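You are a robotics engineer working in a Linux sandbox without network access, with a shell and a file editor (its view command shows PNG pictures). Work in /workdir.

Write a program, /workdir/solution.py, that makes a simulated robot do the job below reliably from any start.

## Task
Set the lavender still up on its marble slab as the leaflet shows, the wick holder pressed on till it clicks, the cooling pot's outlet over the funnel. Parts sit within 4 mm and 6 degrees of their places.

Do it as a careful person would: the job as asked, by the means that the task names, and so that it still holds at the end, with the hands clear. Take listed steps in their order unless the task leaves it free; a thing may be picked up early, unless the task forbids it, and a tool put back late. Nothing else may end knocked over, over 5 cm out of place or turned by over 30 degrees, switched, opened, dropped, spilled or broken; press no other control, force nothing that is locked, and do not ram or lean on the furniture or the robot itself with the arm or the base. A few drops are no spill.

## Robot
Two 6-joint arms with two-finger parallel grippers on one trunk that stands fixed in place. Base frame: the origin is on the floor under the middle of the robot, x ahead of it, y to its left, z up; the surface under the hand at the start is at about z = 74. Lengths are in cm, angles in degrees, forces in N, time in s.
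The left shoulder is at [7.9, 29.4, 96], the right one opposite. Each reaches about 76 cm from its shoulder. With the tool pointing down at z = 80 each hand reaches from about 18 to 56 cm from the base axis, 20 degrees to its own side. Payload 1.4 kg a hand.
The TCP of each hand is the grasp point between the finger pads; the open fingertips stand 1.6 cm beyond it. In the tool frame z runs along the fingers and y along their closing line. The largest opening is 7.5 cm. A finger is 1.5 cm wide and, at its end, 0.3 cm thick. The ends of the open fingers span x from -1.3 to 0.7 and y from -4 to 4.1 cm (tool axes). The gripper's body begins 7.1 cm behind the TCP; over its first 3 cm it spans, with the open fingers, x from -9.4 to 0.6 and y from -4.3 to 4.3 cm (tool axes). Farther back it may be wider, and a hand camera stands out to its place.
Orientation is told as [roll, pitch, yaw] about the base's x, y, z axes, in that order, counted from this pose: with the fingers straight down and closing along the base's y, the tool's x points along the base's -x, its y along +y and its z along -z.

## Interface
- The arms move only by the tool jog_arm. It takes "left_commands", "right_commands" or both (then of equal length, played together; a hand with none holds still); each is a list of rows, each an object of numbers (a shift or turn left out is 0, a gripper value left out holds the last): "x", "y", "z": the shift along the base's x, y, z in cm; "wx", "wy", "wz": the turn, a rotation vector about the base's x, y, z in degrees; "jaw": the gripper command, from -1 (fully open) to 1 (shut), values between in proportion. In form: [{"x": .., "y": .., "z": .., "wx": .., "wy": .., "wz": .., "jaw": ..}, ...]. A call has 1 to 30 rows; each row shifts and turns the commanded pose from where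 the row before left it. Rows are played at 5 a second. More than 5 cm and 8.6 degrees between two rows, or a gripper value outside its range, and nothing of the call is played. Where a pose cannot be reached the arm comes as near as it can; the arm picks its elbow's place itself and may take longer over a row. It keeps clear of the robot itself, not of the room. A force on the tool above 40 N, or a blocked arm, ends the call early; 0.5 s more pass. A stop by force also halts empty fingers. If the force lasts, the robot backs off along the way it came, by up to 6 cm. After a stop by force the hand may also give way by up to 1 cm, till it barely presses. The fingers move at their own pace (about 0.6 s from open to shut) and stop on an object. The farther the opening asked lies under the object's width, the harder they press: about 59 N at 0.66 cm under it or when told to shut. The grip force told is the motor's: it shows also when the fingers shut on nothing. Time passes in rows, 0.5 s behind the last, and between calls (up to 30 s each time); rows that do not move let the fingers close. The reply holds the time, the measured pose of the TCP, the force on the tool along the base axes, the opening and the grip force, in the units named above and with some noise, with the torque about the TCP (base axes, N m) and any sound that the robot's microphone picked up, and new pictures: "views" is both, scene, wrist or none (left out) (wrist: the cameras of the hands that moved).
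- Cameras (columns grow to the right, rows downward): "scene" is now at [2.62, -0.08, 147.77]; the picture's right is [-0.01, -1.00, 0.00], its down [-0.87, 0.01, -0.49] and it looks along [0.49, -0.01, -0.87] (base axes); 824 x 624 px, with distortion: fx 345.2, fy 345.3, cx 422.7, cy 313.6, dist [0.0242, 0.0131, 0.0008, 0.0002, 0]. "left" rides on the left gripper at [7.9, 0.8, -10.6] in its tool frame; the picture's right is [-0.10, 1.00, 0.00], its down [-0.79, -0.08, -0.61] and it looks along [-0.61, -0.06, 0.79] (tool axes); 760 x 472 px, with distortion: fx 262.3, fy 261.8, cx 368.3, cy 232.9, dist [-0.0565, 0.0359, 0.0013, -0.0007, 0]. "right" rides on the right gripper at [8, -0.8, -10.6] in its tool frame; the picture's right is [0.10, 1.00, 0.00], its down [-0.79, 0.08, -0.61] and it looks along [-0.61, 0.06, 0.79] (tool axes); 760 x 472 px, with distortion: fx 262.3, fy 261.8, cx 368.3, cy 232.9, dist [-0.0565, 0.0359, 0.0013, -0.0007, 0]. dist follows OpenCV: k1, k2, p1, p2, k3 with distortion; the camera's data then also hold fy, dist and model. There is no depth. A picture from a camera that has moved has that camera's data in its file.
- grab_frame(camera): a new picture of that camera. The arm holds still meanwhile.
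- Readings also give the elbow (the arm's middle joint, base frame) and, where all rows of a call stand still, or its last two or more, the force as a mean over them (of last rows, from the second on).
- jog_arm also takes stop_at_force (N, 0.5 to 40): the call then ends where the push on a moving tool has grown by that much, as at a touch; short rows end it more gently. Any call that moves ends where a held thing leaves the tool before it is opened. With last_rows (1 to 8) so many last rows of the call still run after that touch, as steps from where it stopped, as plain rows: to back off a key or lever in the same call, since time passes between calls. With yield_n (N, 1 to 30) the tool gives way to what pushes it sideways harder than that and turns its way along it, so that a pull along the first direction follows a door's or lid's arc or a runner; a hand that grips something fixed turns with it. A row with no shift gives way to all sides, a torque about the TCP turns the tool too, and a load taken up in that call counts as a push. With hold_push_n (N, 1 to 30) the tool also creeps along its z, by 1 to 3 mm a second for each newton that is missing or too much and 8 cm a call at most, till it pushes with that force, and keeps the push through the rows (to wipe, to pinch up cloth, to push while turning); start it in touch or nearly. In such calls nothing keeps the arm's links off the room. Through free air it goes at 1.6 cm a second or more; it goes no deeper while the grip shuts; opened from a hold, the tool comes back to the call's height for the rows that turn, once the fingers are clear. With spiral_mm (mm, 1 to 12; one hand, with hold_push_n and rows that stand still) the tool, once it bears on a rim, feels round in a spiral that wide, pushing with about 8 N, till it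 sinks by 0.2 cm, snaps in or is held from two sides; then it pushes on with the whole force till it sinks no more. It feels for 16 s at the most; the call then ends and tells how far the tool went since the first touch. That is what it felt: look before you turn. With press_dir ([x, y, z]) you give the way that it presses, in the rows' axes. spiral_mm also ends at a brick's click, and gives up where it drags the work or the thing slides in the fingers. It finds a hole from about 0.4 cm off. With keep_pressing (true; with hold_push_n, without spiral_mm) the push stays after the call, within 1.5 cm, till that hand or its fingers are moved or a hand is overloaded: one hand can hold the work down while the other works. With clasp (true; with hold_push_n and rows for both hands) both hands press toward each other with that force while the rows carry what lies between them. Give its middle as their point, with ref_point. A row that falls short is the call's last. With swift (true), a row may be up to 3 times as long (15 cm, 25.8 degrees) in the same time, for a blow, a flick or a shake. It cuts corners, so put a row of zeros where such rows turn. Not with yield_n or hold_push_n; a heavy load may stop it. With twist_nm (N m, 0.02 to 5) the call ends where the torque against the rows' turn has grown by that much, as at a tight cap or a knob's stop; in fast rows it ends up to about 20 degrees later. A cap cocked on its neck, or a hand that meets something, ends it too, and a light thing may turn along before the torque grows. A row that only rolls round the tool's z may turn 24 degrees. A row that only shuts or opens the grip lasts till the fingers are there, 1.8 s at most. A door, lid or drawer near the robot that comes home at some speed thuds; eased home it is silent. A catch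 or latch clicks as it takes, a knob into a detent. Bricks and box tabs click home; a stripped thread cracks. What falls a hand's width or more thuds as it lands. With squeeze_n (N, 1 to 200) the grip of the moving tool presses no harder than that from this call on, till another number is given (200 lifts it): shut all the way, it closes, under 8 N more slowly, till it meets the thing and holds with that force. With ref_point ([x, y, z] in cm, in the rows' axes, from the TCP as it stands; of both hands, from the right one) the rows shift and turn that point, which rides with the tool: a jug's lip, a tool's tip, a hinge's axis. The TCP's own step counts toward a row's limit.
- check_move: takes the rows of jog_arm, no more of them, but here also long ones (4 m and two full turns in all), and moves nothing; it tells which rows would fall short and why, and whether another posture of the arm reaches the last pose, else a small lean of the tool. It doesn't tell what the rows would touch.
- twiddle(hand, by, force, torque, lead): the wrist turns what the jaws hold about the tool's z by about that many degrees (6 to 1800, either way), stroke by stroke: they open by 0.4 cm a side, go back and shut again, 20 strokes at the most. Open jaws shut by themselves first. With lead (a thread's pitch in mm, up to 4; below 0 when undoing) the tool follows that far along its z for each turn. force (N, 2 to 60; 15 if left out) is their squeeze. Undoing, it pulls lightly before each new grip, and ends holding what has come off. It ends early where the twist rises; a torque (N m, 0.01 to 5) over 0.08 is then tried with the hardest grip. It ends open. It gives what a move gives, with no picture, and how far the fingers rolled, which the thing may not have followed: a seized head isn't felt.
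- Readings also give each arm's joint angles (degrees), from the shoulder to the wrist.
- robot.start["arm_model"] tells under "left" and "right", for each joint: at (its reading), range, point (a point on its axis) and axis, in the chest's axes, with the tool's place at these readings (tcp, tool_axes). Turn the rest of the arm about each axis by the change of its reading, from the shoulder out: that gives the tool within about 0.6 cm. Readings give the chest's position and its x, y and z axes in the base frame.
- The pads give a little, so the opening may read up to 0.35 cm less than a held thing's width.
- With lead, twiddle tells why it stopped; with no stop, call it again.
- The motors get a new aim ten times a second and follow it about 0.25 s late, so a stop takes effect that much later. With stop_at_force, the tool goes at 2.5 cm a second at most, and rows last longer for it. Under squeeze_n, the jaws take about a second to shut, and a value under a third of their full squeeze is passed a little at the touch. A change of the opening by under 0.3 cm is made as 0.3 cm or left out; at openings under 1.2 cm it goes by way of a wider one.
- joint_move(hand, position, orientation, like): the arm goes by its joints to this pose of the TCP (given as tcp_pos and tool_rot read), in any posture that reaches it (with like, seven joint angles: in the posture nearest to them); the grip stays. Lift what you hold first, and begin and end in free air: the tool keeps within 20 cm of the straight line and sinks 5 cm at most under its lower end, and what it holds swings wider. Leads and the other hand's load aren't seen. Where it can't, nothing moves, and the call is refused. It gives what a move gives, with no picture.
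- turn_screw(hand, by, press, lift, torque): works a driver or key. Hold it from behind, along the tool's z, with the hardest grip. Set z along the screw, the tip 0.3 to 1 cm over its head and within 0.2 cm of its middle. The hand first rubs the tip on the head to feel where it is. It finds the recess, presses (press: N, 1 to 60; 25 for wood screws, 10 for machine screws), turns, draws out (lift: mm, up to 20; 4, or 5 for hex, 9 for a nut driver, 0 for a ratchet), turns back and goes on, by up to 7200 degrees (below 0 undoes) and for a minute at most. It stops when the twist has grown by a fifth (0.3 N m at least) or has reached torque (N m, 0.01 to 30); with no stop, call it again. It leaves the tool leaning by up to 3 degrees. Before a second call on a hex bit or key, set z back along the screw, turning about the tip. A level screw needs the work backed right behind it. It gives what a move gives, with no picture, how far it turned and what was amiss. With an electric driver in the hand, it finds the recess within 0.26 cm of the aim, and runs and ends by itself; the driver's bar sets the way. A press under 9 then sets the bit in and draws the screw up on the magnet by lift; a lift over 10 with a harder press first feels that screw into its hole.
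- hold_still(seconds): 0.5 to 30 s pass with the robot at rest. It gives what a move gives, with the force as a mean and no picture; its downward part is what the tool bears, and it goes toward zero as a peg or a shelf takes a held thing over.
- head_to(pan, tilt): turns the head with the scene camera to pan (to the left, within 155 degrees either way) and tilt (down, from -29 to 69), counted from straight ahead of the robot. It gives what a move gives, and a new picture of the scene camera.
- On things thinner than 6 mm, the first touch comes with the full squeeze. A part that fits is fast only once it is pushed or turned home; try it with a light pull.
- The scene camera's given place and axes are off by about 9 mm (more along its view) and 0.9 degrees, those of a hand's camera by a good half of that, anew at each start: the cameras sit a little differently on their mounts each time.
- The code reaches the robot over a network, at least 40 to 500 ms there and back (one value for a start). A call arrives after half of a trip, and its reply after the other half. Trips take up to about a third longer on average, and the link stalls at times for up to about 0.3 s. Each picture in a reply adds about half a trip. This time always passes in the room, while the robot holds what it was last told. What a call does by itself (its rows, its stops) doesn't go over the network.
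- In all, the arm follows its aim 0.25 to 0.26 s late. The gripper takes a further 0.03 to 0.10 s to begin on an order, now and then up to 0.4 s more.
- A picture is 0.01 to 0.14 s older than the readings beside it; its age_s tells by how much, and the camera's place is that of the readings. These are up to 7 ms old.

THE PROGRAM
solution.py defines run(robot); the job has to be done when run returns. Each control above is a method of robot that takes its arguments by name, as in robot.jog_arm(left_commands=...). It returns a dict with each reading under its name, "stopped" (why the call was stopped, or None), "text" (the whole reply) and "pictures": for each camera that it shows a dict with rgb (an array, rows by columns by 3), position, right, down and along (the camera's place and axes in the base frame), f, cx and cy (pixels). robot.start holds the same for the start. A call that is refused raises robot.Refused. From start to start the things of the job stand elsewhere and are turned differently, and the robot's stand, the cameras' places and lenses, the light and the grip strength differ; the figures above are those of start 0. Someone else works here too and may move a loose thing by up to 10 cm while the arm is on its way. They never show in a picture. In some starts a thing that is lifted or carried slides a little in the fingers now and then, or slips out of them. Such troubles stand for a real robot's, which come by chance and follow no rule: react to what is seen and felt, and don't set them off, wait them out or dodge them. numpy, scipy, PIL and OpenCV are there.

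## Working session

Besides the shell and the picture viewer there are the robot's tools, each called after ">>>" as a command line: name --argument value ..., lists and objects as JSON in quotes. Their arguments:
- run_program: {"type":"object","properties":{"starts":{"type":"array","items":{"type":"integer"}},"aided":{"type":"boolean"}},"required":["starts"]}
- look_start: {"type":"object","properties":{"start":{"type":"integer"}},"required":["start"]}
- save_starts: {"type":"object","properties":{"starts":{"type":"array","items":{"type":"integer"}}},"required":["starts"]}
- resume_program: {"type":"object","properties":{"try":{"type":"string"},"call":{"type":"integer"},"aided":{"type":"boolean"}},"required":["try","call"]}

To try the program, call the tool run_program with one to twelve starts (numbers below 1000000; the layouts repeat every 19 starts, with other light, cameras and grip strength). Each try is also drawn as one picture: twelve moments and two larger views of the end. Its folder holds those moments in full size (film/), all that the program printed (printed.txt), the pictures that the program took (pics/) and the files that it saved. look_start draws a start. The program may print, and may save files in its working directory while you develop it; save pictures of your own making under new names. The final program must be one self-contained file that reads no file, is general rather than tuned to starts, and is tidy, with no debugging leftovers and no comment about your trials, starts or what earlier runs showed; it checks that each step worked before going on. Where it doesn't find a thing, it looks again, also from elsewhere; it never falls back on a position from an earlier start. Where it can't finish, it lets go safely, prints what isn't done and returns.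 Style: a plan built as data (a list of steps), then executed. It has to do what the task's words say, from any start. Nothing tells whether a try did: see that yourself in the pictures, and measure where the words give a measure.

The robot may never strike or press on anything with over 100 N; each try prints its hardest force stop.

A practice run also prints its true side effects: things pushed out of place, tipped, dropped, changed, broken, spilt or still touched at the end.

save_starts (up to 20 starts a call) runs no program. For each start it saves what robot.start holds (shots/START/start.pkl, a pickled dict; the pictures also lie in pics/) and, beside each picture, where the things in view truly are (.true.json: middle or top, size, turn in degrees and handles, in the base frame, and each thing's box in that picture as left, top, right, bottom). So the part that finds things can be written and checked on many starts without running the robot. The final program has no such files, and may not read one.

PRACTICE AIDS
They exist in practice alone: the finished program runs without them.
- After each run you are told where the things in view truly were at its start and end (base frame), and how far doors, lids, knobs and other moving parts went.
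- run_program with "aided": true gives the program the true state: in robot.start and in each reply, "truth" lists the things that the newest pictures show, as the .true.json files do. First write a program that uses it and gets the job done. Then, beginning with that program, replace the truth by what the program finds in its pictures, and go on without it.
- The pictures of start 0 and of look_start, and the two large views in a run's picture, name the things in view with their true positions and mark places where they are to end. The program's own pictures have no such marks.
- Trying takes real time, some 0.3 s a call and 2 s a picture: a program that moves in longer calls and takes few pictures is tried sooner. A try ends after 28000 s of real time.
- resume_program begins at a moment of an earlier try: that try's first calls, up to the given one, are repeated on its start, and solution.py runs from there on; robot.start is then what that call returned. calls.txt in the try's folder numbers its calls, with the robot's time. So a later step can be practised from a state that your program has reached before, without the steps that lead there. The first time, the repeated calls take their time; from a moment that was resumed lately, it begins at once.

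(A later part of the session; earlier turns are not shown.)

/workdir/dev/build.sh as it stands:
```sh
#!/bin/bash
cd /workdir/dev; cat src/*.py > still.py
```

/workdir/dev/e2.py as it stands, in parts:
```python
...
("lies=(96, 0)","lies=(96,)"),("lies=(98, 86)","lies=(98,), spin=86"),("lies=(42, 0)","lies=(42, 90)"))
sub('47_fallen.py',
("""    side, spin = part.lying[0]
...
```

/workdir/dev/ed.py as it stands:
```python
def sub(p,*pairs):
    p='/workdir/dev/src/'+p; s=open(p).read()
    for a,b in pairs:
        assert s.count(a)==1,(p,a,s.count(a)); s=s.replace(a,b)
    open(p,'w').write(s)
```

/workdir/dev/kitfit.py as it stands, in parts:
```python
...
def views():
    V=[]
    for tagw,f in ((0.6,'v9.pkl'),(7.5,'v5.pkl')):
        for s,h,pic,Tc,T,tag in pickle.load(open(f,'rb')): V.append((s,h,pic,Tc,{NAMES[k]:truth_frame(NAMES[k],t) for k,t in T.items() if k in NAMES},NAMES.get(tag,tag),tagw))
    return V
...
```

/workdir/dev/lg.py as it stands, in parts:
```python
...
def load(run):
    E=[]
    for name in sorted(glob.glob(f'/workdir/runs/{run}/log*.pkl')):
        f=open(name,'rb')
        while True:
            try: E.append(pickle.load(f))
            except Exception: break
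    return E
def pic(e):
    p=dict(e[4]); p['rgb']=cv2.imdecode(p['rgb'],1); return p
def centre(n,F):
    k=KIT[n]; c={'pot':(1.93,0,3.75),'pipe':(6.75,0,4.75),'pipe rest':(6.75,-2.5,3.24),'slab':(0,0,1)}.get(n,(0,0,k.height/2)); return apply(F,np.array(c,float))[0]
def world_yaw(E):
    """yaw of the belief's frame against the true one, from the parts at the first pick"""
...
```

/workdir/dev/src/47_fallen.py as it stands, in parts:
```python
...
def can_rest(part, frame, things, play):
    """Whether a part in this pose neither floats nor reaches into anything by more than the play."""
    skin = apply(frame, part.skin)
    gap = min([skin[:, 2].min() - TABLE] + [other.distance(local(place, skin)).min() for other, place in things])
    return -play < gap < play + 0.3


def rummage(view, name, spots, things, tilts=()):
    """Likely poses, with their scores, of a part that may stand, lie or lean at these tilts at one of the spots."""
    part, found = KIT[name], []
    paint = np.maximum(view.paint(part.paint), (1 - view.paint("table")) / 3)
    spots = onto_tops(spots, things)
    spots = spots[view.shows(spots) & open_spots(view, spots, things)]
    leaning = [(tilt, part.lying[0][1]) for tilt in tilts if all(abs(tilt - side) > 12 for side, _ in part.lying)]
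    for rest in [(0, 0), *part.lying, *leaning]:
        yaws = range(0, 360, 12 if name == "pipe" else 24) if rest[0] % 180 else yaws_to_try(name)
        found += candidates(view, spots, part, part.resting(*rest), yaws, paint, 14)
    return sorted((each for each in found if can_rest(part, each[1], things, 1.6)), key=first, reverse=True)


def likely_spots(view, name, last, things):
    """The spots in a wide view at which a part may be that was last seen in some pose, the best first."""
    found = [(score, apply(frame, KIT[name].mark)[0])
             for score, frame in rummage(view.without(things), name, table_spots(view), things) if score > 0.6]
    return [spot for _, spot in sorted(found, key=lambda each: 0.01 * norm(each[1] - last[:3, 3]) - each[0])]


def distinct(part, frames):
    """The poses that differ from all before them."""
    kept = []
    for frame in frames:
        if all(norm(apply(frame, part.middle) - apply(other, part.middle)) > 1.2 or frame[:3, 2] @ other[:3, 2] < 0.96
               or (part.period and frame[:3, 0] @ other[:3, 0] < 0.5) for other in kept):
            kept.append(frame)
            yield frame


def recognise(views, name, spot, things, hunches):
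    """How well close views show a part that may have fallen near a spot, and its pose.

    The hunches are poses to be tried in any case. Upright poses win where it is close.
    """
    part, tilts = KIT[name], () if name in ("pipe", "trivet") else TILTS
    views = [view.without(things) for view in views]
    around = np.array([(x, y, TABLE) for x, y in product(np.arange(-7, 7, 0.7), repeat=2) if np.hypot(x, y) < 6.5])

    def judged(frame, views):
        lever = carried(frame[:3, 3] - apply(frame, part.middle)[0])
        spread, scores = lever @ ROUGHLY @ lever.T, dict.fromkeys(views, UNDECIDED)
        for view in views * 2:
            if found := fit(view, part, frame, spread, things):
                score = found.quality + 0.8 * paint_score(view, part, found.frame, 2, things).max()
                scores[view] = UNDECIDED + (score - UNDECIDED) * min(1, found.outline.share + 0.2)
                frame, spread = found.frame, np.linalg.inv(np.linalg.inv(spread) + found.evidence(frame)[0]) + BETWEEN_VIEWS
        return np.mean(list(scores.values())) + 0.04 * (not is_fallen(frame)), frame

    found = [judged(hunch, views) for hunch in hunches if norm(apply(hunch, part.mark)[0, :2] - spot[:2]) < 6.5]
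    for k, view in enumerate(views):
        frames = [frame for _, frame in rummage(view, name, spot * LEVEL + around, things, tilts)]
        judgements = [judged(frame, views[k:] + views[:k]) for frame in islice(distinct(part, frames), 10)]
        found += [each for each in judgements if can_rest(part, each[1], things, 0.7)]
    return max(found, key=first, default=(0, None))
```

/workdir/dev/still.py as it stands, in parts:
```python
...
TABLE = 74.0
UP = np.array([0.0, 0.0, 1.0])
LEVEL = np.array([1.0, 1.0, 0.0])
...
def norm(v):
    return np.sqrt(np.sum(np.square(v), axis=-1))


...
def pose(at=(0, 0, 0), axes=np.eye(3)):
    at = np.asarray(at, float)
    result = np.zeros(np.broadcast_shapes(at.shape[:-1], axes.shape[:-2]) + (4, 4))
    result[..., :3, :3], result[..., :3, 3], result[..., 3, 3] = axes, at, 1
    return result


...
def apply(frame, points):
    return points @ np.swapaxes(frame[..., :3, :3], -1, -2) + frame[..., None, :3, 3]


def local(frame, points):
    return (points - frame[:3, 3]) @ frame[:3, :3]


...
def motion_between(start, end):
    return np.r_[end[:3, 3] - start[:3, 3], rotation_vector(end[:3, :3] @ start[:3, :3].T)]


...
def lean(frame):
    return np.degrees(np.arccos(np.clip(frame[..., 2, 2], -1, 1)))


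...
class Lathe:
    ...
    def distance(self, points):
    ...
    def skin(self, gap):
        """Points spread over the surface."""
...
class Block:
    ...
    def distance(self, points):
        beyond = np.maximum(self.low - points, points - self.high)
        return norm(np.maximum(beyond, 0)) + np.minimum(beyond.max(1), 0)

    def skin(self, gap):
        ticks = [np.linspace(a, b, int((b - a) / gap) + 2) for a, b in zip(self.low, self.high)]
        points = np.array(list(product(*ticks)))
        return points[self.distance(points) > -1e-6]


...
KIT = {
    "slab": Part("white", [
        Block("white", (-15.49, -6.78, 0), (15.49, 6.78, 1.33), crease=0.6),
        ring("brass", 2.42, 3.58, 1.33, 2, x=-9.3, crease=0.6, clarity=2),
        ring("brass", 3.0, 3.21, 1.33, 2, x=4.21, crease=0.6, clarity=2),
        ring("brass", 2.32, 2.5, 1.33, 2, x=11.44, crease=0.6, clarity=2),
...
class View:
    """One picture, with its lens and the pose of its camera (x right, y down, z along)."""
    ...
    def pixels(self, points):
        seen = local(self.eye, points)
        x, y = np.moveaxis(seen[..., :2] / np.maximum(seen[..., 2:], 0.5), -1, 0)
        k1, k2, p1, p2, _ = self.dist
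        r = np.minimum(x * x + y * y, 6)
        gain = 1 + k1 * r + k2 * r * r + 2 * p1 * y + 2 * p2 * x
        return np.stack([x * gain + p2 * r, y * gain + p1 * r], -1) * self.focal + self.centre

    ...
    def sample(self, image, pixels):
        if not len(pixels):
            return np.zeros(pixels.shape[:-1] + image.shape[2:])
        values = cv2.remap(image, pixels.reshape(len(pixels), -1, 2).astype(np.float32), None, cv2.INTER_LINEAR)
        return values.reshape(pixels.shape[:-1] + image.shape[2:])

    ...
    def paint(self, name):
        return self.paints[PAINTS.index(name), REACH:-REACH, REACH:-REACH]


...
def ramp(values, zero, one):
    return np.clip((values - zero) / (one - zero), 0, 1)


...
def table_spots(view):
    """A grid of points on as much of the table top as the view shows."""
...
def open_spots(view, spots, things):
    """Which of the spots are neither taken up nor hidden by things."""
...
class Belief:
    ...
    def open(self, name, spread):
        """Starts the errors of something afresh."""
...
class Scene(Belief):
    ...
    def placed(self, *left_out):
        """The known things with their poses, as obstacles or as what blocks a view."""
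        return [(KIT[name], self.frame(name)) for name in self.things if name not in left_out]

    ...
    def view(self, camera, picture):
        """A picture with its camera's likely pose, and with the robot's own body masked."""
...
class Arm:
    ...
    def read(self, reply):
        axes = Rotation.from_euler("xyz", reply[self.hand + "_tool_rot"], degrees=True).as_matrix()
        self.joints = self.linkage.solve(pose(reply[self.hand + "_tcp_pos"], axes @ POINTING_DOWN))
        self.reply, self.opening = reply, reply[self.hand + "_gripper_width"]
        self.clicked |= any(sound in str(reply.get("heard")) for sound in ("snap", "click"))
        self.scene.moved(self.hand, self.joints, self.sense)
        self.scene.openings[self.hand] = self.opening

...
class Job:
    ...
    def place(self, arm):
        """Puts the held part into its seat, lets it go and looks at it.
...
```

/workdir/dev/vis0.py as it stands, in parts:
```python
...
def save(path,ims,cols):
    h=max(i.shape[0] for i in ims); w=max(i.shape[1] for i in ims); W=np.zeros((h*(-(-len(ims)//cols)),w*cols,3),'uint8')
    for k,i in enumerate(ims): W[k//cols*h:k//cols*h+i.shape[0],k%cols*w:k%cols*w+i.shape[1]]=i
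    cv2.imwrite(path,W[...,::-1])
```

View /workdir/pics/b.png

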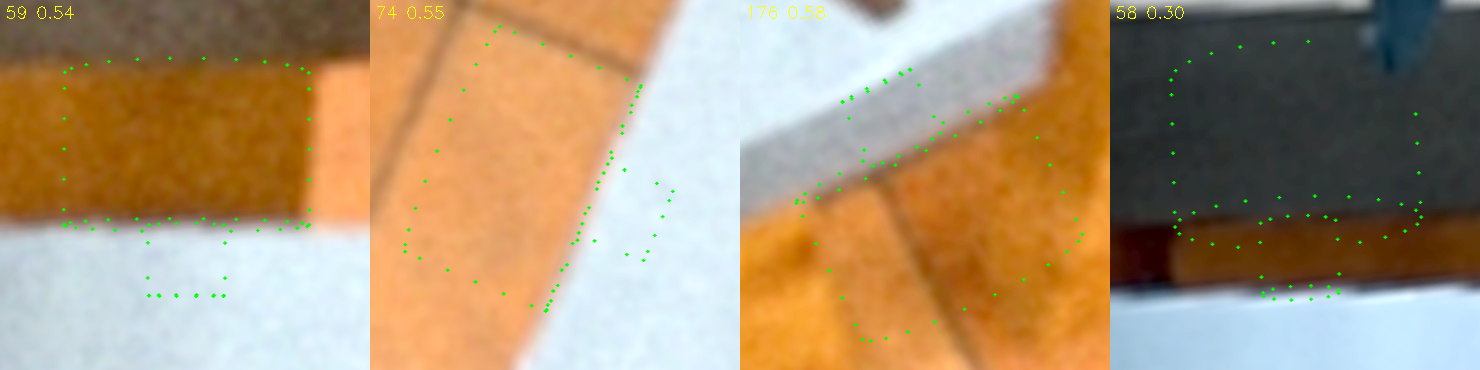

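View /workdir/pics/a.png

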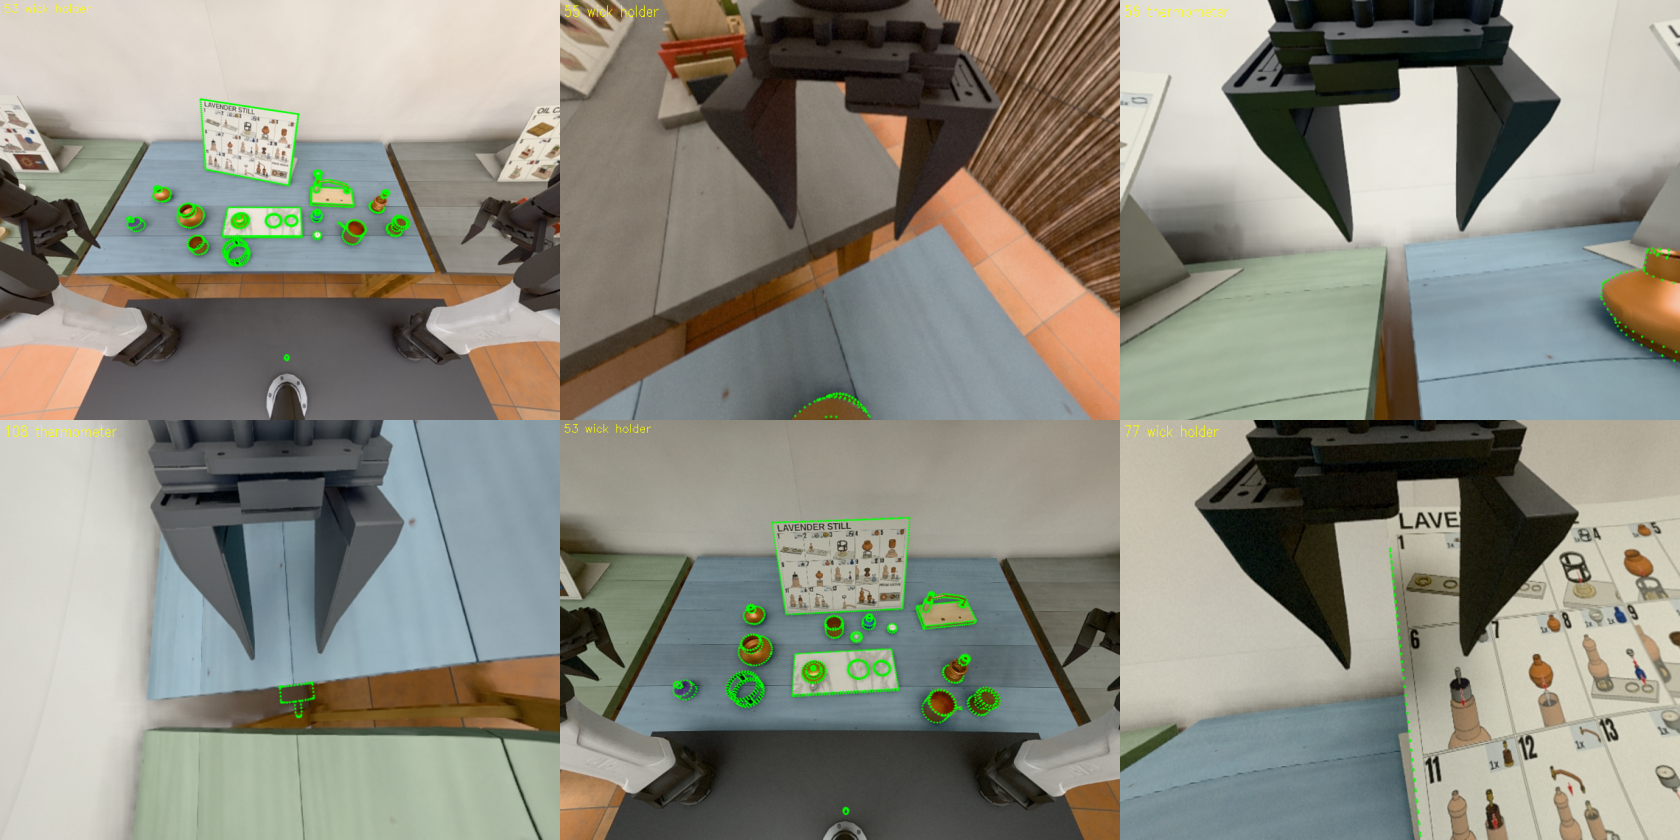

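```bash
cd /workdir/dev; cat src/40_sight.py src/42_fit.py
```

```text
# ----------------------------------------------------------------------------------- pictures

DIRECTIONS = 8
CLEAR_EDGE = 0.035
REACH = 60
MARGINS = ((0, 0), (REACH, REACH), (REACH, REACH))
PAINTS = ["table", "white", "grey", "black", "blue", "purple", "wood", "copper", "brass", "walnut", "steel"]
BROWNS = ("copper", "brass", "walnut")


class View:
    """One picture, with its lens and the pose of its camera (x right, y down, z along)."""

    def __init__(self, picture):
        self.rgb, self.dist = picture["rgb"], np.array(picture["dist"], float)
        self.focal = np.array([picture["f"], picture["fy"]])
        self.centre = np.array([picture["cx"], picture["cy"]])
        axes = np.array([picture["right"], picture["down"], picture["along"]]).T
        self.eye = pose(picture["position"], Rotation.from_matrix(axes).as_matrix())
        self.tones = cv2.GaussianBlur(np.sqrt(self.rgb.astype(np.float32) / 255 + 0.02), (0, 0), 0.7)
        self.free = np.pad(np.ones(np.subtract(self.rgb.shape[:2], 6), np.uint8), 3)
        self.palette = PAINTS[:-1]

    def pixels(self, points):
        seen = local(self.eye, points)
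        x, y = np.moveaxis(seen[..., :2] / np.maximum(seen[..., 2:], 0.5), -1, 0)
        k1, k2, p1, p2, _ = self.dist
        r = np.minimum(x * x + y * y, 6)
        gain = 1 + k1 * r + k2 * r * r + 2 * p1 * y + 2 * p2 * x
        return np.stack([x * gain + p2 * r, y * gain + p1 * r], -1) * self.focal + self.centre

    def rays(self, pixels):
        plane = (np.reshape(pixels, (-1, 1, 2)) - self.centre) / self.focal
        plane = cv2.undistortPointsIter(plane, np.eye(3), self.dist, None, None, (3, 30, 1e-8))[:, 0]
        return unit(np.c_[plane, np.ones(len(plane))]) @ self.eye[:3, :3].T

    def meeting(self, pixels, height):
        """Where the rays through pixels meet a level plane."""
        rays = self.rays(pixels)
        return self.eye[:3, 3] + rays * ((height - self.eye[2, 3]) / np.minimum(rays[:, 2], -1e-3))[:, None]

    def sample(self, image, pixels):
        if not len(pixels):
            return np.zeros(pixels.shape[:-1] + image.shape[2:])
        values = cv2.remap(image, pixels.reshape(len(pixels), -1, 2).astype(np.float32), None, cv2.INTER_LINEAR)
        return values.reshape(pixels.shape[:-1] + image.shape[2:])

    def shows(self, points):
        inside = self.sample(self.free, self.pixels(points)) > 0
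        return inside & (local(self.eye, points)[:, 2] > 3)

    def mask_fingers(self, tool, opening):
        outline = np.vstack([FINGER, (0.6, 3.4, -6.3), (0.6, 3.4, -8), (-4.8, 0, -8)]) + [0, opening / 2, 0]
        covered = np.zeros_like(self.free)
        for side in (1, -1):
            cv2.fillPoly(covered, [np.round(self.pixels(apply(tool, outline * [1, side, 1]))).astype(np.int32)], 1)
        covered[335:] = 1
        self.free[cv2.dilate(covered, np.ones((9, 9), np.uint8)) > 0] = 0

    def mask_spheres(self, centres, radii):
        depths = local(self.eye, centres)[:, 2]
        ahead = depths > np.maximum(0.4 * norm(centres - self.eye[:3, 3]), 5)
        for pixel, radius in zip(self.pixels(centres[ahead]), ((1.2 * radii + 2) * self.focal[0] / depths)[ahead]):
            cv2.circle(self.free, tuple(int(p) for p in pixel), int(radius), 0, -1)

    def without(self, things):
        """A copy without the edges and colours that known things account for.

        All that stands out from the table then counts a little toward every paint.
        """
        view = deepcopy(self)
        layers, view.palette = {paint: view.paint(paint) for paint in PAINTS}, PAINTS
        for part, frame in things:
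            pixels, normals, _ = Outline(self, part, frame, things).drawn(frame)
            strokes = pixels[:, None] + normals[:, None, ::-1] * [(4, -4), (-4, 4)]
            cv2.polylines(view.free, np.round(strokes).astype(np.int32), False, 0, 3)
            hull = cv2.convexHull(np.round(self.pixels(apply(frame, part.skin)).clip(-4000, 4000)).astype(np.int32))
            for paint in (part.paint, "steel", "grey", *BROWNS * (part.paint in BROWNS)) if len(pixels) else ():
                cv2.fillConvexPoly(layers[paint], hull, 0)
        for paint in PAINTS[1:]:
            np.maximum(layers[paint], 0.6 * layers["steel"], out=layers[paint])
        vars(view).pop("ridges", None)
        return view

    def peaks(self, pixels, normals, reach):
        """Offsets and strengths of the edges that cross the lines along the normals."""
        steps = np.arange(-2 * reach - 3, 2 * reach + 4) / 2
        lines = pixels[:, None] + steps[:, None] * normals[:, None]
        beside = 1.2 * normals[:, None, ::-1] * [1, -1]
        tones = sum(self.sample(self.tones, lines + k * beside) for k in (-1, 0, 1)) / 3
        slope = norm(tones[:, 2:] - tones[:, :-2])
        left, middle, right = slope[:, :-2], slope[:, 1:-1], slope[:, 2:]
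        peak = (middle > left) & (middle >= right) & (self.sample(self.free, lines[:, 2:-2]) > 0)
        return steps[2:-2] + peak * (left - right) / np.minimum(left - 2 * middle + right, -1e-9) / 4, middle * peak

    @cached_property
    def ridges(self):
        """For each of several directions, where edges run across it, less the clutter about."""
        dx, dy = (cv2.Sobel(self.tones, -1, *order, scale=0.25) for order in ((1, 0), (0, 1)))
        xx, xy, yy = (cv2.transform(a * b, np.ones((1, 3))) for a, b in ((dx, dx), (dx, dy), (dy, dy)))
        layers = []
        for angle in np.arange(DIRECTIONS) * np.pi / DIRECTIONS:
            cos, sin = float(np.cos(angle)), float(np.sin(angle))
            across = np.maximum(cos * cos * xx + 2 * cos * sin * xy + sin * sin * yy, 0)
            ridge = np.minimum(np.sqrt(across) * (across / (xx + yy + 1e-6)) ** 2 / 0.07, 1) * self.free
            layers.append(cv2.GaussianBlur(ridge, (0, 0), 0.9) - 0.7 * cv2.blur(ridge, (13, 13)))
        return np.pad(layers, MARGINS)

    @cached_property
    def paints(self):
        """For each paint, how much each pixel looks like it, judged against the table top."""
        logs = np.log(cv2.GaussianBlur(self.rgb.astype(np.float32), (0, 0), 0.7) + 8)
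        spots = np.array(list(product(range(28, 75, 2), range(-46, 47, 2), [TABLE])))
        spots = spots[self.shows(spots)]
        samples = self.sample(logs, self.pixels(spots)) if len(spots) else logs[::20, ::20].reshape(-1, 3)
        warmth = samples[:, 0] - samples[:, 2]
        red, green, blue = cv2.split(logs - np.median(samples[warmth <= np.percentile(warmth, 70)], axis=0))
        warm, leaf, light = red - blue, green - (red + blue) / 2, (red + green + blue) / 3
        metal, yellow = ramp(warm, 0.5, 1.1), leaf / np.maximum(warm, 0.5)
        pale = ramp(warm, 0.06, 0.22) * ramp(warm, 0.7, 0.5)
        looks = {"table": ramp(abs(warm), 0.25, 0.12) * ramp(abs(leaf), 0.12, 0.06) * ramp(light, -0.9, -0.6),
                 "white": pale * ramp(light, -0.25, 0.15),
                 "grey": pale * ramp(light, -0.7, -0.4) * ramp(light, 0.55, 0.3),
                 "black": ramp(light, -0.6, -1.0) * ramp(abs(warm), 0.7, 0.45),
                 "blue": ramp(warm, -0.3, -0.65),
                 "purple": ramp(leaf, -0.12, -0.3) * ramp(warm, 0.6, 0.3),
                 "wood": ramp(warm, 0.42, 0.6) * ramp(warm, 1.3, 1.0) * ramp(light, -0.6, -0.2),
                 "copper": metal * ramp(yellow, 0.28, 0.17),
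                 "brass": metal * ramp(yellow, 0.1, 0.2),
                 "walnut": metal * ramp(abs(yellow - 0.13), 0.16, 0.07) * ramp(light, -0.2, -0.5)}
        looks["steel"] = (1 - looks["table"]) * np.maximum(ramp(light, -0.7, -0.3), ramp(abs(warm), 0.45, 0.7))
        return np.pad([looks[paint] * self.free for paint in PAINTS], MARGINS)

    def paint(self, name):
        return self.paints[PAINTS.index(name), REACH:-REACH, REACH:-REACH]


def first(row):
    return row[0]


def ramp(values, zero, one):
    return np.clip((values - zero) / (one - zero), 0, 1)


def slide(stack, layers, pixels, weights, reach):
    """The weighted sum of a stack's layers at pixels, for every shift of them up to reach."""
    windows = sliding_window_view(stack, (2 * reach + 1,) * 2, axis=(1, 2))
    last = np.subtract(windows.shape[2:0:-1], 1)
    columns, rows = np.clip(np.round(pixels).astype(int) + REACH - reach, 0, last).T
    return np.tensordot(weights.astype(np.float32), windows[layers, rows, columns], 1)


def summits(score, count):
    """The shifts at the highest local peaks of a score, with their heights."""
    rows, columns = np.nonzero(score == cv2.dilate(score, np.ones((3, 3), np.uint8)))
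    best = np.argsort(-score[rows, columns])[:count]
    return np.c_[columns, rows][best] - len(score) // 2, score[rows, columns][best]


def paint_score(view, part, frame, reach, others=()):
    """How well the colours inside and around a part's outline suit it, for every shift."""
    eye, corners = view.eye[:3, 3], view.pixels(apply(frame, part.skin))
    low, size = corners.min(0), np.ptp(corners, axis=0)
    step = np.sqrt(size.prod()) / 20 + 0.1
    grid = np.stack(np.meshgrid(*[np.arange(a - 4 * step, a + b + 4 * step, step) for a, b in zip(low, size)]), -1)
    pixels = grid.reshape(-1, 2)
    rays, distance = view.rays(pixels), norm(apply(frame, part.middle)[0] - eye)
    usable = view.sample(view.free, pixels) > 0
    for other, place in others:
        usable &= ~other.hides(local(place, eye + rays * distance), local(place, eye))
    paints = np.full(len(pixels), "", object)
    for shape in part.shapes:
        place = frame @ shape.frame
        paints[shape.hides(local(place, eye + rays * (distance + part.radius)), local(place, eye))] = shape.paint
    covered = (paints != "").astype(np.uint8).reshape(grid.shape[:2])
    around = usable & (cv2.dilate(covered, np.ones((7, 7), np.uint8)) > cv2.dilate(covered, None)).ravel()
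    paints[around] = part.paint
    inside = usable & np.isin(paints, view.palette) & ~around
    weights = (inside / max(inside.sum(), 1) - around / max(around.sum(), 1))[inside | around]
    layers = np.array([PAINTS.index(paint) for paint in paints[inside | around]], int)
    return slide(view.paints, layers, pixels[inside | around], weights, reach)


class Outline:
    """The edges of a part that a view ought to show."""

    def __init__(self, view, part, frame, others=()):
        self.eye = local(frame, view.eye[:3, 3])
        self.gap = np.clip(4 * norm(self.eye - part.middle) / view.focal[0], part.radius / 45, 0.8)
        rows = part.edges(self.eye, self.gap)
        points = apply(frame, rows[:, :3])
        keep = view.shows(points)
        for other, place in others:
            sight = unit(view.eye[:3, 3] - points)
            near = keep & (norm(np.cross(apply(place, other.middle) - points, sight)) < other.radius)
            if near.any():
                keep[near] = ~other.hides(local(place, points[near]), local(place, view.eye[:3, 3]))
        self.view, self.part, self.rows, self.weights = view, part, rows[keep], rows[keep, 6]
        self.share = self.weights.sum() / (rows[:, 6].sum() + 1e-9)
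        self.enough = self.weights.sum() > (8 if self.share > 0.3 else 30)

    def middle(self, frame):
        return apply(frame, np.average(self.rows[:, :3], 0, self.weights))[0]

    def drawn(self, frame):
        """Pixels, their normals, and how far the body's motions move them along these."""
        points = apply(frame, self.rows[:, :3])
        pixels = self.view.pixels(points)
        slopes = (self.view.pixels(points[:, None] + 1e-3 * np.eye(3)) - pixels[:, None]) * 1e3
        along = unit(np.einsum("na,nab->nb", self.rows[:, 3:6] @ frame[:3, :3].T, slopes))
        normals = along[:, ::-1] * [1, -1]
        pull = np.einsum("nab,nb->na", slopes, normals)
        return pixels, normals, np.c_[pull, np.cross(points - frame[:3, 3], pull)]

    def overlap(self, frame, reach):
        """How well the outline lies on the picture's edges, for every shift up to reach."""
        pixels, normals, _ = self.drawn(frame)
        layers = np.round(heading(normals) / 180 * DIRECTIONS).astype(int) % DIRECTIONS
        return slide(self.view.ridges, layers, pixels, self.weights / self.weights.sum(), reach)


def nearest_edges(offsets, strengths, expected, width):
    merit = np.minimum(strengths, 2 * CLEAR_EDGE) * np.exp(-0.5 * ((offsets - expected[:, None]) / width) ** 2)
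    best = np.arange(len(merit)), merit.argmax(1)
    return offsets[best], np.minimum(strengths[best] / CLEAR_EDGE, 1) ** 2


def settle(outline, frame, expected, stiffness, widths):
    """Pulls an outline onto the edges near it, against springs toward the expected pose."""
    for width in widths:
        pixels, normals, jacobian = outline.drawn(frame)
        offsets, strengths = outline.view.peaks(pixels, normals, int(2 * width + 2))
        step, strain = np.zeros(6), motion_between(expected, frame)
        for _ in range(4):
            found, clear = nearest_edges(offsets, strengths, jacobian @ step, width)
            trust = outline.weights * clear / (1 + ((found - jacobian @ step) / (0.6 * width)) ** 2) ** 2
            information = (jacobian.T * trust) @ jacobian / width ** 2
            pull = (jacobian.T * trust) @ found / width ** 2
            step = np.linalg.solve(information + stiffness, pull - stiffness @ strain)
        frame = nudged(frame, step)
    return frame, information, trust.sum() / outline.weights.sum()



@dataclass
class Fit:
    """A pose that suits a picture, with what the picture alone says about it."""
    frame: np.ndarray
    information: np.ndarray
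    pull: np.ndarray
    quality: float
    surprise: float
    outline: Outline

    @property
    def merit(self):
        return self.quality - 0.006 * self.surprise

    def evidence(self, expected):
        """Information matrix and vector about the expected pose, capped for the shapes' flaws."""
        view, middle = self.outline.view, self.outline.middle(self.frame)
        sight = middle - view.eye[:3, 3]
        pixels = self.outline.drawn(self.frame)[0]
        flaw = (0.3 / (norm(pixels.std(0)) + 1) + 0.002) * max(0.5 / self.quality, 1) ** 2 * self.outline.part.gloss
        floor = block_diag(np.eye(3) * (0.2 * norm(sight) / view.focal[0] + 0.01) ** 2
                           + np.outer(sight, sight) * flaw ** 2, np.eye(3) * (1.5 * flaw) ** 2)
        lever = carried(self.frame[:3, 3] - middle)
        cap = np.linalg.inv(np.eye(6) + self.information @ lever @ floor @ lever.T)
        return cap @ self.information, cap @ (self.information @ motion_between(expected, self.frame) + self.pull)


def guesses(outline, part, expected, spread, others):
    """Poses within the spread at which an outline roughly meets the picture, and by how many pixels.

    Colours count only for a part that is down on the table, since they are judged against its top.
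    """
    view, middle = outline.view, outline.middle(expected)
    jacobian = outline.drawn(expected)[2]
    metric = (jacobian.T * outline.weights) @ jacobian / outline.weights.sum()
    blur = np.sqrt(np.trace(metric @ spread))
    if blur < 1.2:
        return [expected], blur
    shifting = (view.pixels(middle + 1e-3 * np.eye(3)) - view.pixels(middle)).T * 1e3 @ carried(middle - expected[:3, 3])[:3]
    shift_spread = shifting @ spread @ shifting.T + 0.3 * np.eye(2)
    gain = spread @ shifting.T @ np.linalg.inv(shift_spread)
    root = np.linalg.cholesky(spread - gain @ shifting @ spread + 1e-10 * np.eye(6))
    sizes, modes = np.linalg.eigh(root.T @ metric @ root)
    reach = int(min(3.5 * np.sqrt(shift_spread.diagonal().max()) + 2, REACH))
    shifts = np.stack(np.meshgrid(*[np.arange(-reach, reach + 1)] * 2), -1)
    base = -0.006 * np.sum(shifts @ np.linalg.inv(shift_spread) * shifts, axis=-1)
    if blur > 2.5 and part.paint and apply(expected, part.skin)[:, 2].min() < TABLE + 2.5:
        base += 0.6 * paint_score(view, part, expected, reach, others)

    def tried(amounts):
        frame = nudged(expected, root @ amounts)
        score = (outline.overlap(frame, reach) + base - 0.006 * amounts @ amounts).astype(np.float32)
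        return [(height, nudged(frame, gain @ shift), amounts) for shift, height in zip(*summits(score, 2))]

    found = tried(np.zeros(6))
    for mode in modes.T[:-4:-1]:
        count = int(min(np.percentile(abs(jacobian @ root @ mode), 95) * 1.2, 8))
        best = max(found, key=first)[2]
        found += [each for k in range(-count, count + 1) if k for each in tried(best + 3 * k / count * mode)]
    found.sort(key=first, reverse=True)
    likely = [frame for height, frame, _ in found[:4] if height > found[0][0] - 0.12]
    return [expected] + likely, np.sqrt(sizes[:-1].sum() + 1)


def fit(view, part, expected, spread, others=()):
    """The best fit of a part to a view, or None where too little of it would show.

    The spread is widened, so that the fit says what the picture shows rather than what was expected.
    """
    outline = Outline(view, part, expected, others)
    if not outline.enough:
        return None
    spread = 2.5 * spread + np.diag(np.repeat([0.06, 0.004], 3) ** 2)
    stiffness, fits = np.linalg.inv(spread), []
    starts, blur = guesses(outline, part, expected, spread, others)
    for frame in starts:
        if blur > 1.2:
            frame = settle(outline, frame, expected, stiffness, [w for w in (8, 5, 3, 2) if w < 1 + blur])[0]
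        again = outline if frame is expected else Outline(view, part, frame, others)
        if again.enough:
            frame, information, quality = settle(again, frame, expected, stiffness, (1.5, 1, 1))
            strain = motion_between(expected, frame)
            fits.append(Fit(frame, information, stiffness @ strain, quality, strain @ stiffness @ strain, again))
    return max(fits, key=lambda each: each.merit, default=None)


class Fingers:
    """The outline of the open fingers, which shows how a camera sits on its hand."""
    paint, middle, radius, gloss = None, np.zeros(3), 5.0, 1.0

    @staticmethod
    def edges(eye, gap):
        rows = []
        for side, (start, end) in product((1, -1), zip(FINGER, FINGER[1:])):
            count = max(3, int(norm(end - start) / gap))
            points = start + (np.arange(count)[:, None] + 0.5) / count * (end - start) + (0, WIDEST / 2, 0)
            rows.append(np.c_[points, np.tile(np.r_[unit(end - start), 1], (count, 1))] * (1, side, 1, 1, side, 1, 1))
        return np.vstack(rows)
```

```bash
cd /workdir/dev; export OMP_NUM_THREADS=1 OPENBLAS_NUM_THREADS=1; cat > a4.py <<'E'
from lg import *
ims=[]
for run,n in (('037_start59',53),('037_start2',52),('037_start12',53),('037_start5',54),('037_start7',58),('037_start14',49)):
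    E=load(run); H=[e for e in E if e[0]=='see' and e[3]=='head']; a,b=View(pic(H[0])),View(pic(H[1])); print(run,H[0][1],H[1][1],np.round(motion_between(a.eye,b.eye),4),np.median(b.tones/a.tones))
    d=norm(cv2.GaussianBlur(b.tones-a.tones,(0,0),1.0)); print(np.percentile(d[200:400,200:600],[50,90,99]))
    ims+=[np.ascontiguousarray(b.rgb[170:440,130:700]),np.dstack([np.clip(d*1500,0,255).astype('uint8')[170:440,130:700]]*3)]
save('../pics/a.png',ims,2)
E
python a4.py
```

```text
037_start59 5 53 [0. 0. 0. 0. 0. 0.] 1.0000722
[0.   0.01 0.12]
037_start2 5 52 [ 0.  0.  0. -0.  0.  0.] 1.000089
[0.   0.01 0.11]
037_start12 5 53 [ 0.  0.  0. -0. -0. -0.] 1.0001777
[0.   0.01 0.23]
037_start5 5 54 [ 0.  0.  0.  0. -0.  0.] 1.0000056
[0.   0.01 0.04]
037_start7 5 45 [ 0.  0.  0. -0.  0. -0.] 1.000133
[0.   0.01 0.13]
037_start14 5 49 [ 0.    0.01  0.   -0.    0.    0.  ] 0.99705184
[0.01 0.02 0.25]
```

View /workdir/pics/a.png

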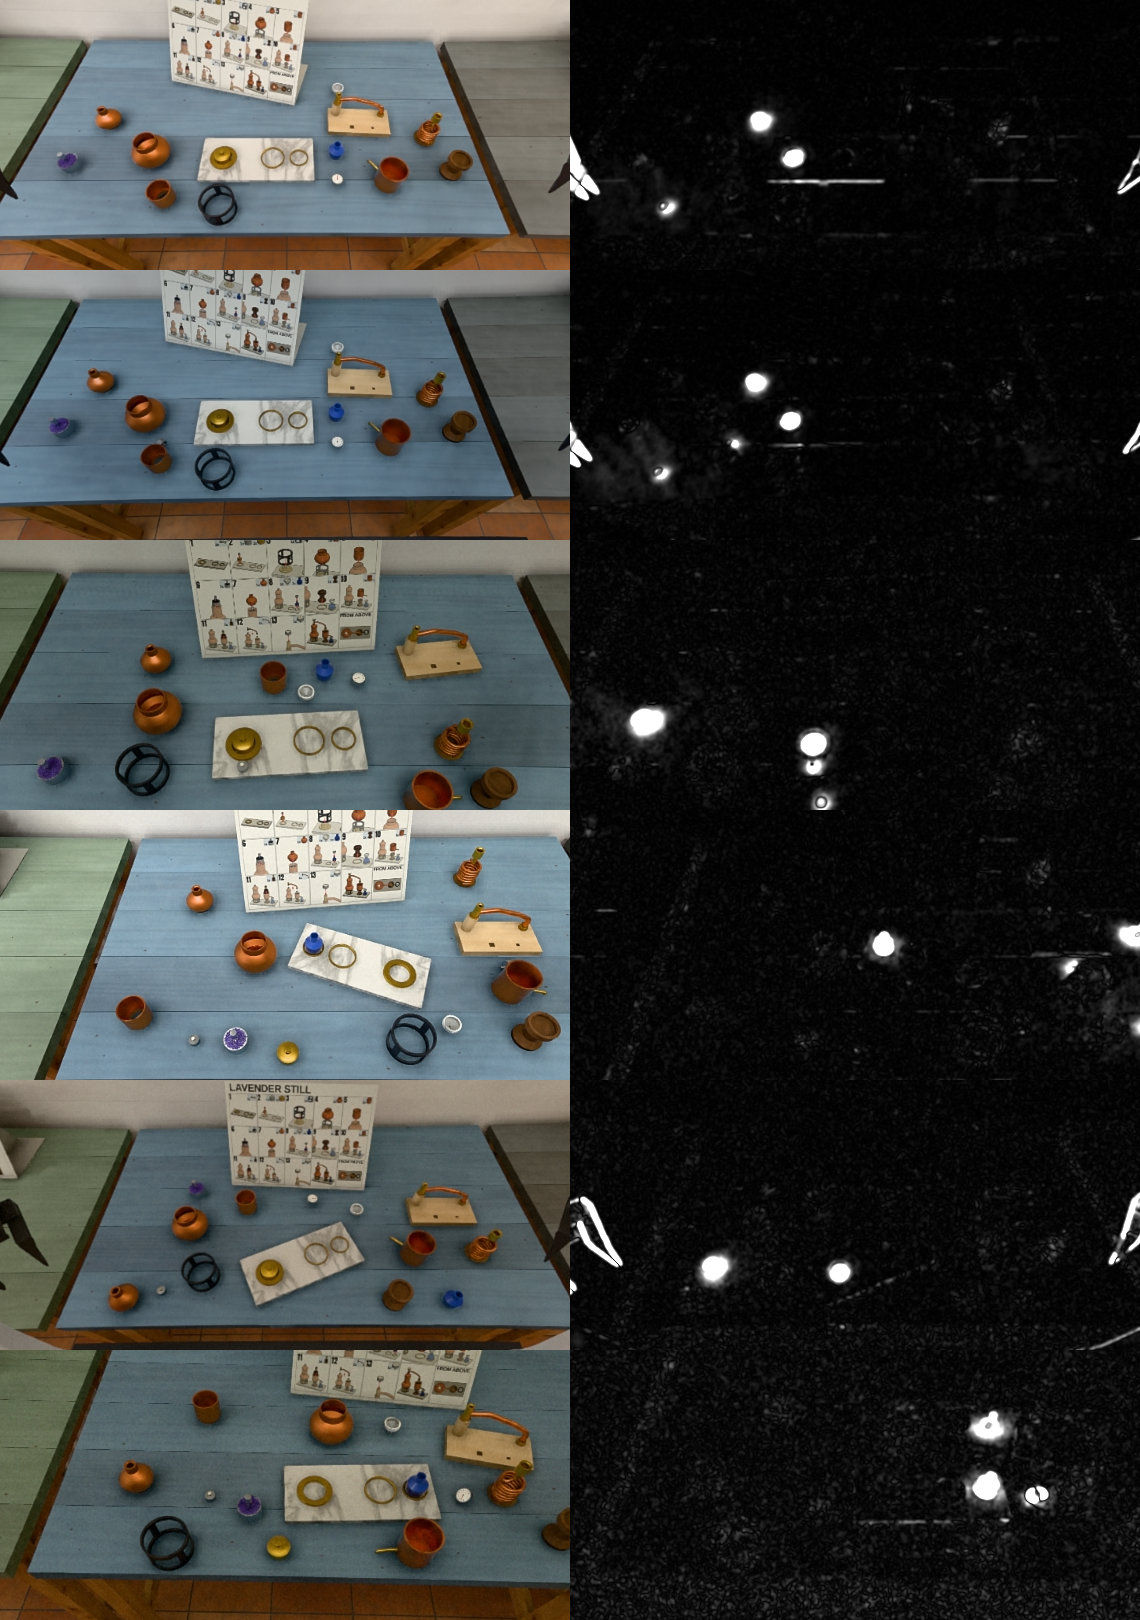

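```bash
cd /workdir/dev; export OMP_NUM_THREADS=1 OPENBLAS_NUM_THREADS=1; cp -r src src_v9; cat > e4.py <<'E'
from ed import sub
s=open('src/47_fallen.py').read()
a=s.index('def likely_spots('); b=s.index('def distinct(')
s=s[:a]+'''def inner_spots(overview, things):
    """The spots of the table top that are clear of its edges and of the leaflet, whose lines mimic parts."""
    spots = table_spots(overview)
    if len(spots):
        rim = cv2.convexHull(spots[:, :2].astype(np.float32))
        spots = spots[[cv2.pointPolygonTest(rim, (x, y), True) > 1.5 for x, y, _ in spots.tolist()]]
    for part, frame in things:
        if part is KIT["leaflet"]:
            spots = spots[part.distance(local(frame, spots)) > 2]
    return spots


def novelty(view, earlier, name, spots, moved):
    """For each spot, how much of a part of this size has turned up there since an earlier view from the same place.

    The things that are known to have moved are left out.
    """
    change = norm(cv2.GaussianBlur(view.tones - earlier.tones, (0, 0), 1.0)) > 0.05
    change = cv2.morphologyEx(change.astype(np.uint8), cv2.MORPH_OPEN, np.ones((3, 3), np.uint8))
    for part, frame in moved:
        for shape in part.shapes:
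            hull = cv2.convexHull(np.round(view.pixels(apply(frame @ shape.frame, shape.skin(0.5)))).astype(np.int32))
            cv2.fillConvexPoly(change, hull, 0)
            cv2.polylines(change, [hull], True, 0, 5)
    size = min(KIT[name].radius, 4)
    scale = view.focal[0] / np.median(norm(spots - view.eye[:3, 3]))
    amounts = cv2.GaussianBlur(change * view.free * (1 - view.paint("table")), (0, 0), 0.6 * size * scale)
    return view.sample(amounts, view.pixels(spots + 0.6 * size * UP))


def hiding_places(view, spots, things):
    """Which of the spots are free, but hidden from a view."""
    free = np.all([part.distance(local(frame, spots + 0.9 * UP)) > 0.8 for part, frame in things], axis=0)
    return free & ~open_spots(view, spots, things)


'''+s[b:]
open('src/47_fallen.py','w').write(s)
sub('47_fallen.py',
('''def recognise(views, name, spot, things, hunches):
    """How well close views show a part that may have fallen near a spot, and its pose.
''','''def recognise(views, name, spots, things, hunches):
    """How well close views show a part that may have fallen at one of some spots, and its pose.
'''),
('''    around = np.array([(x, y, TABLE) for x, y in product(np.arange(-7, 7, 0.7), repeat=2) if np.hypot(x, y) < 6.5])

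''','''
    def is_there(frame):
        return norm((spots - apply(frame, part.mark))[:, :2]).min() < 0.8

'''),
('''for hunch in hunches if norm(apply(hunch, part.mark)[0, :2] - spot[:2]) < 6.5]''','''for hunch in hunches if is_there(hunch)]'''),
('''rummage(view, name, spot * LEVEL + around, things, tilts)]''','''rummage(view, name, spots, things, tilts)]'''),
('''        found += [each for each in judgements if can_rest(part, each[1], things, 0.7)]
''','''        found += [each for each in judgements if is_there(each[1]) and can_rest(part, each[1], things, 0.7)]
'''),
('''def rummage(view, name, spots, things, tilts=()):''','''def rummage(view, name, spots, things, tilts):'''))
E
python e4.py; ./build.sh; cat > a5.py <<'E'
"""leads from the head, and scores of the logged close looks"""
from lg import *
from multiprocessing import Pool
import time
def one(run):
    out=[]; E=load(run); H=[e for e in E if e[0]=='see' and e[3]=='head']
    drop=next((e for e in E if e[0]=='print' and 'left the tool' in e[3]),None)
    if not drop: return ''
    name=drop[2]; first_frames=next(e for e in reversed(E) if e[0]=='see' and 'get_to_know' in e[10])[8]
    h=next(e for e in H if e[1]>drop[1]); sc=pickle.loads(h[5]); v=sc.view('head',pic(h)); v0=View(pic(H[0])); things=sc.placed(name)
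    T=h[9].get(name); W=world_yaw(E); true=None
    if T: true=centre('slab',sc.frame('slab'))+W.T@(np.array(T['centre'])-h[9]['slab']['centre'])
    spots=inner_spots(v,things); moved=[(KIT[n],sc.frame(n)) for n in sc.things if n!=name and (n not in first_frames or norm((sc.frame(n)-first_frames[n])[:3,3])>1.5)]
    a=novelty(v,v0,name,spots,moved); o=f'{run} {name} true {true} in things {name in sc.things} leads'
    for k in range(5):
        i=a.argmax(); o+=f' {a[i]:.2f}@{norm((spots[i]-true)[:2]):.0f}'; a[norm(spots-spots[i])<4.5]=0
    hid=spots[hiding_places(v,spots,things)]; out.append(o+f' hidden {len(hid)} nearest {norm((hid-true)[:,:2]).min():.1f}')
    groups=[]; prev=None
    for e in E:
        if e[0]=='see' and 'track_down' in e[10] and e[1]>drop[1]:
            tool=e[8][e[3].split()[0]]; spot=tool[:3,3]+tool[:3,2]*(75.3-tool[2,3])/tool[2,2]
            if groups and len(groups[-1][1])<2 and norm(groups[-1][0]-spot)<3 and e[1]-groups[-1][1][-1][1]<=6 and prev: groups[-1][1].append(e)
            else: groups.append((spot,[e]))
            prev=True
        elif e[0] in('print','plan'): prev=False
    seen=[]
    for spot,es in groups:
        if sum(norm(spot-s)<1.5 for s in seen)>0: continue
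        seen.append(spot); views=[]
        for e in es: s2=pickle.loads(e[5]); w=s2.view(e[3],pic(e)); w.eye=e[8][e[3]]; views.append(w)
        near=spots[norm((spots-spot)[:,:2])<6.5]; t0=time.time()
        sc_,F=recognise(views,name,near,[(KIT[m],es[-1][8][m]) for m in s2.things if m!=name],[]) if len(near) else (0,None)
        t=[e[9][name] for e in E if e[0]=='see' and e[1]<=es[-1][1] and name in e[9]][-1]; tr=centre('slab',es[-1][8]['slab'])+W.T@(np.array(t['centre'])-h[9]['slab']['centre'])
        out.append(f'   {[e[1] for e in es]} spot {spot[:2].round()} dist {norm((spot-tr)[:2]):.0f} n {len(near)} score {sc_:.2f} '+(f'off {norm(centre(name,F)-tr):.1f} tilt {lean(F):.0f}/{t.get("tilt")}' if F is not None else '')+f' {time.time()-t0:.0f}s')
    return '\n'.join(out)
if __name__=='__main__':
    with Pool(2) as p:
        for r in p.imap(one,sys.argv[1:]): print(r,flush=True)
E
timeout 560 python a5.py 037_start{12,59,2,5,7,14,52,1}
```

```text
037_start12 wick holder true [30.03  9.72 76.3 ] in things False leads 0.98@1 0.18@8 0.10@5 0.00@4 0.00@6 hidden 1808 nearest 16.6
   [55, 57] spot [36.  9.] dist 6 n 273 score 0.53 off 0.1 tilt 1/0 19s
   [61, 65] spot [36.  1.] dist 11 n 269 score 0.33 off 5.5 tilt 176/0 24s
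   [69, 71] spot [36. -9.] dist 20 n 268 score 0.28 off 24.9 tilt 151/0 21s
   [77] spot [75. 22.] dist 46 n 170 score 1.06 off 43.1 tilt 95/0 3s
   [82] spot [70. 23.] dist 42 n 201 score 1.09 off 45.8 tilt 88/0 3s
037_start59 wick holder true [38.36 35.29 74.89] in things False leads 0.46@22 0.42@36 0.41@31 0.34@18 0.26@41 hidden 972 nearest 0.2
   [55, 57] spot [ 39. -53.] dist 88 n 84 score 0.00  0s
   [70, 72] spot [ 34. -53.] dist 88 n 89 score 0.02 off 84.1 tilt 30/140 2s
   [89, 91] spot [ 31. -53.] dist 88 n 77 score 0.00  0s
037_start2 wick holder true [42.11 33.72 74.99] in things False leads 0.68@1 0.29@17 0.00@12 0.00@4 0.00@5 hidden 960 nearest 1.1
   [54, 56] spot [ 26. -49.] dist 84 n 43 score 0.00  2s
   [69, 71] spot [ 59. -53.] dist 88 n 74 score 0.30 off 84.9 tilt 149/89 5s
   [88] spot [ 71. -52.] dist 91 n 86 score 0.00  0s
   [97] spot [ 74. -53.] dist 92 n 77 score 0.00  0s
   [102] spot [ 77. -53.] dist 93 n 74 score 0.00  0s
   [107] spot [ 79. -52.] dist 94 n 80 score 0.00  0s
037_start5 thermometer true [ 47.46 -47.81  75.48] in things False leads 0.40@40 0.33@1 0.17@46 0.11@48 0.02@4 hidden 1294 nearest 0.8
   [56] spot [76. 47.] dist 99 n 92 score 0.00  0s
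   [61] spot [74. 47.] dist 98 n 101 score 0.00  0s
   [71] spot [72. 47.] dist 98 n 92 score 0.00  0s
   [95, 97] spot [64. 47.] dist 97 n 93 score 0.00  4s
037_start7 wick holder true [44.12 26.84 74.98] in things True leads 0.86@1 0.37@22 0.12@21 0.12@25 0.05@19 hidden 1560 nearest 3.1
   [60, 62] spot [45. 28.] dist 1 n 271 score 1.04 off 0.0 tilt 89/89 13s
037_start14 thermometer true [ 49.71 -36.27  75.03] in things True leads 0.72@0 0.53@7 0.51@14 0.21@9 0.14@13 hidden 992 nearest 9.8
   [51, 53] spot [ 50. -36.] dist 0 n 274 score 1.37 off 0.4 tilt 40/42 11s
037_start52 thermometer true [ 50.91 -34.41  75.53] in things False leads 0.44@11 0.34@2 0.28@4 0.07@11 0.06@21 hidden 969 nearest 9.1
   [53, 55] spot [ 51. -35.] dist 1 n 268 score 1.18 off 0.2 tilt 90/90 15s
037_start1 thermometer true [ 55.15 -22.45  74.99] in things True leads 0.63@27 0.59@1 0.49@31 0.14@31 0.11@25 hidden 1302 nearest 3.3
   [54, 56] spot [ 56. -22.] dist 2 n 253 score 1.22 off 0.8 tilt 41/42 11s
```

```bash
cd /workdir/dev; export OMP_NUM_THREADS=1 OPENBLAS_NUM_THREADS=1; cat > e5.py <<'E'
from ed import sub
sub('47_fallen.py',
('''    change = norm(cv2.GaussianBlur(view.tones - earlier.tones, (0, 0), 1.0)) > 0.05
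    change = cv2.morphologyEx(change.astype(np.uint8), cv2.MORPH_OPEN, np.ones((3, 3), np.uint8))
''','''    usual = np.clip(view.tones, cv2.erode(earlier.tones, None), cv2.dilate(earlier.tones, None))
    change = ramp(norm(view.tones - usual), 0.03, 0.08) * view.free * (1 - view.paint("table"))
'''),
('''cv2.GaussianBlur(change * view.free * (1 - view.paint("table")), (0, 0), 0.6 * size * scale)''','''cv2.GaussianBlur(change, (0, 0), 0.6 * size * scale)'''))
E
python e5.py; ./build.sh; cat > a6.py <<'E'
from lg import *
ims=[]
for run in sys.argv[1:]:
    E=load(run); H=[e for e in E if e[0]=='see' and e[3]=='head']
    drop=next((e for e in E if e[0]=='print' and 'left the tool' in e[3]),None)
    if not drop: continue
    name=drop[2]; first_frames=next(e for e in reversed(E) if e[0]=='see' and 'get_to_know' in e[10])[8]
    h=next(e for e in H if e[1]>drop[1]); sc=pickle.loads(h[5]); v=sc.view('head',pic(h)); v0=View(pic(H[0])); things=sc.placed(name)
    T=h[9].get(name); W=world_yaw(E); true=centre('slab',sc.frame('slab'))+W.T@(np.array(T['centre'])-h[9]['slab']['centre']) if T else np.zeros(3)
    spots=inner_spots(v,things); moved=[(KIT[n],sc.frame(n)) for n in sc.things if n!=name and (n not in first_frames or norm((sc.frame(n)-first_frames[n])[:3,3])>1.5)]
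    a=novelty(v,v0,name,spots,moved); o=f'{run} {name} leads'; im=v.rgb.copy()
    for k in range(5):
        i=a.argmax(); o+=f' {a[i]:.2f}@{norm((spots[i]-true)[:2]):.0f}'
        if a[i]>.04: cv2.circle(im,tuple(int(x) for x in v.pixels(spots[i][None]+UP)[0]),12,(255,255*(k>0),0),1)
        a[norm(spots-spots[i])<4.5]=0
    print(o); ims.append(np.ascontiguousarray(im[170:440,130:760]))
save('../pics/a.png',ims,2)
E
python a6.py 037_start{12,59,2,5,7,14,52,1} 035_start29 032_start31 027_start48
```

```text
037_start12 wick holder leads 0.90@1 0.08@8 0.03@6 0.02@40 0.01@35
037_start59 wick holder leads 0.10@16 0.05@22 0.03@79 0.03@75 0.03@19
037_start2 wick holder leads 0.51@0 0.10@79 0.01@57 0.01@17 0.00@78
037_start5 thermometer leads 0.24@1 0.09@40 0.06@9 0.04@4 0.03@46
037_start7 wick holder leads 0.68@1 0.05@20 0.04@25 0.01@6 0.01@79
037_start14 thermometer leads 0.57@1 0.26@7 0.19@14 0.05@13 0.05@9
037_start52 thermometer leads 0.34@1 0.05@10 0.04@21 0.03@5 0.03@12
037_start1 thermometer leads 0.58@1 0.20@26 0.13@31 0.02@30 0.02@5
035_start29 burner leads 0.07@6 0.02@2 0.01@4 0.01@75 0.01@48
```

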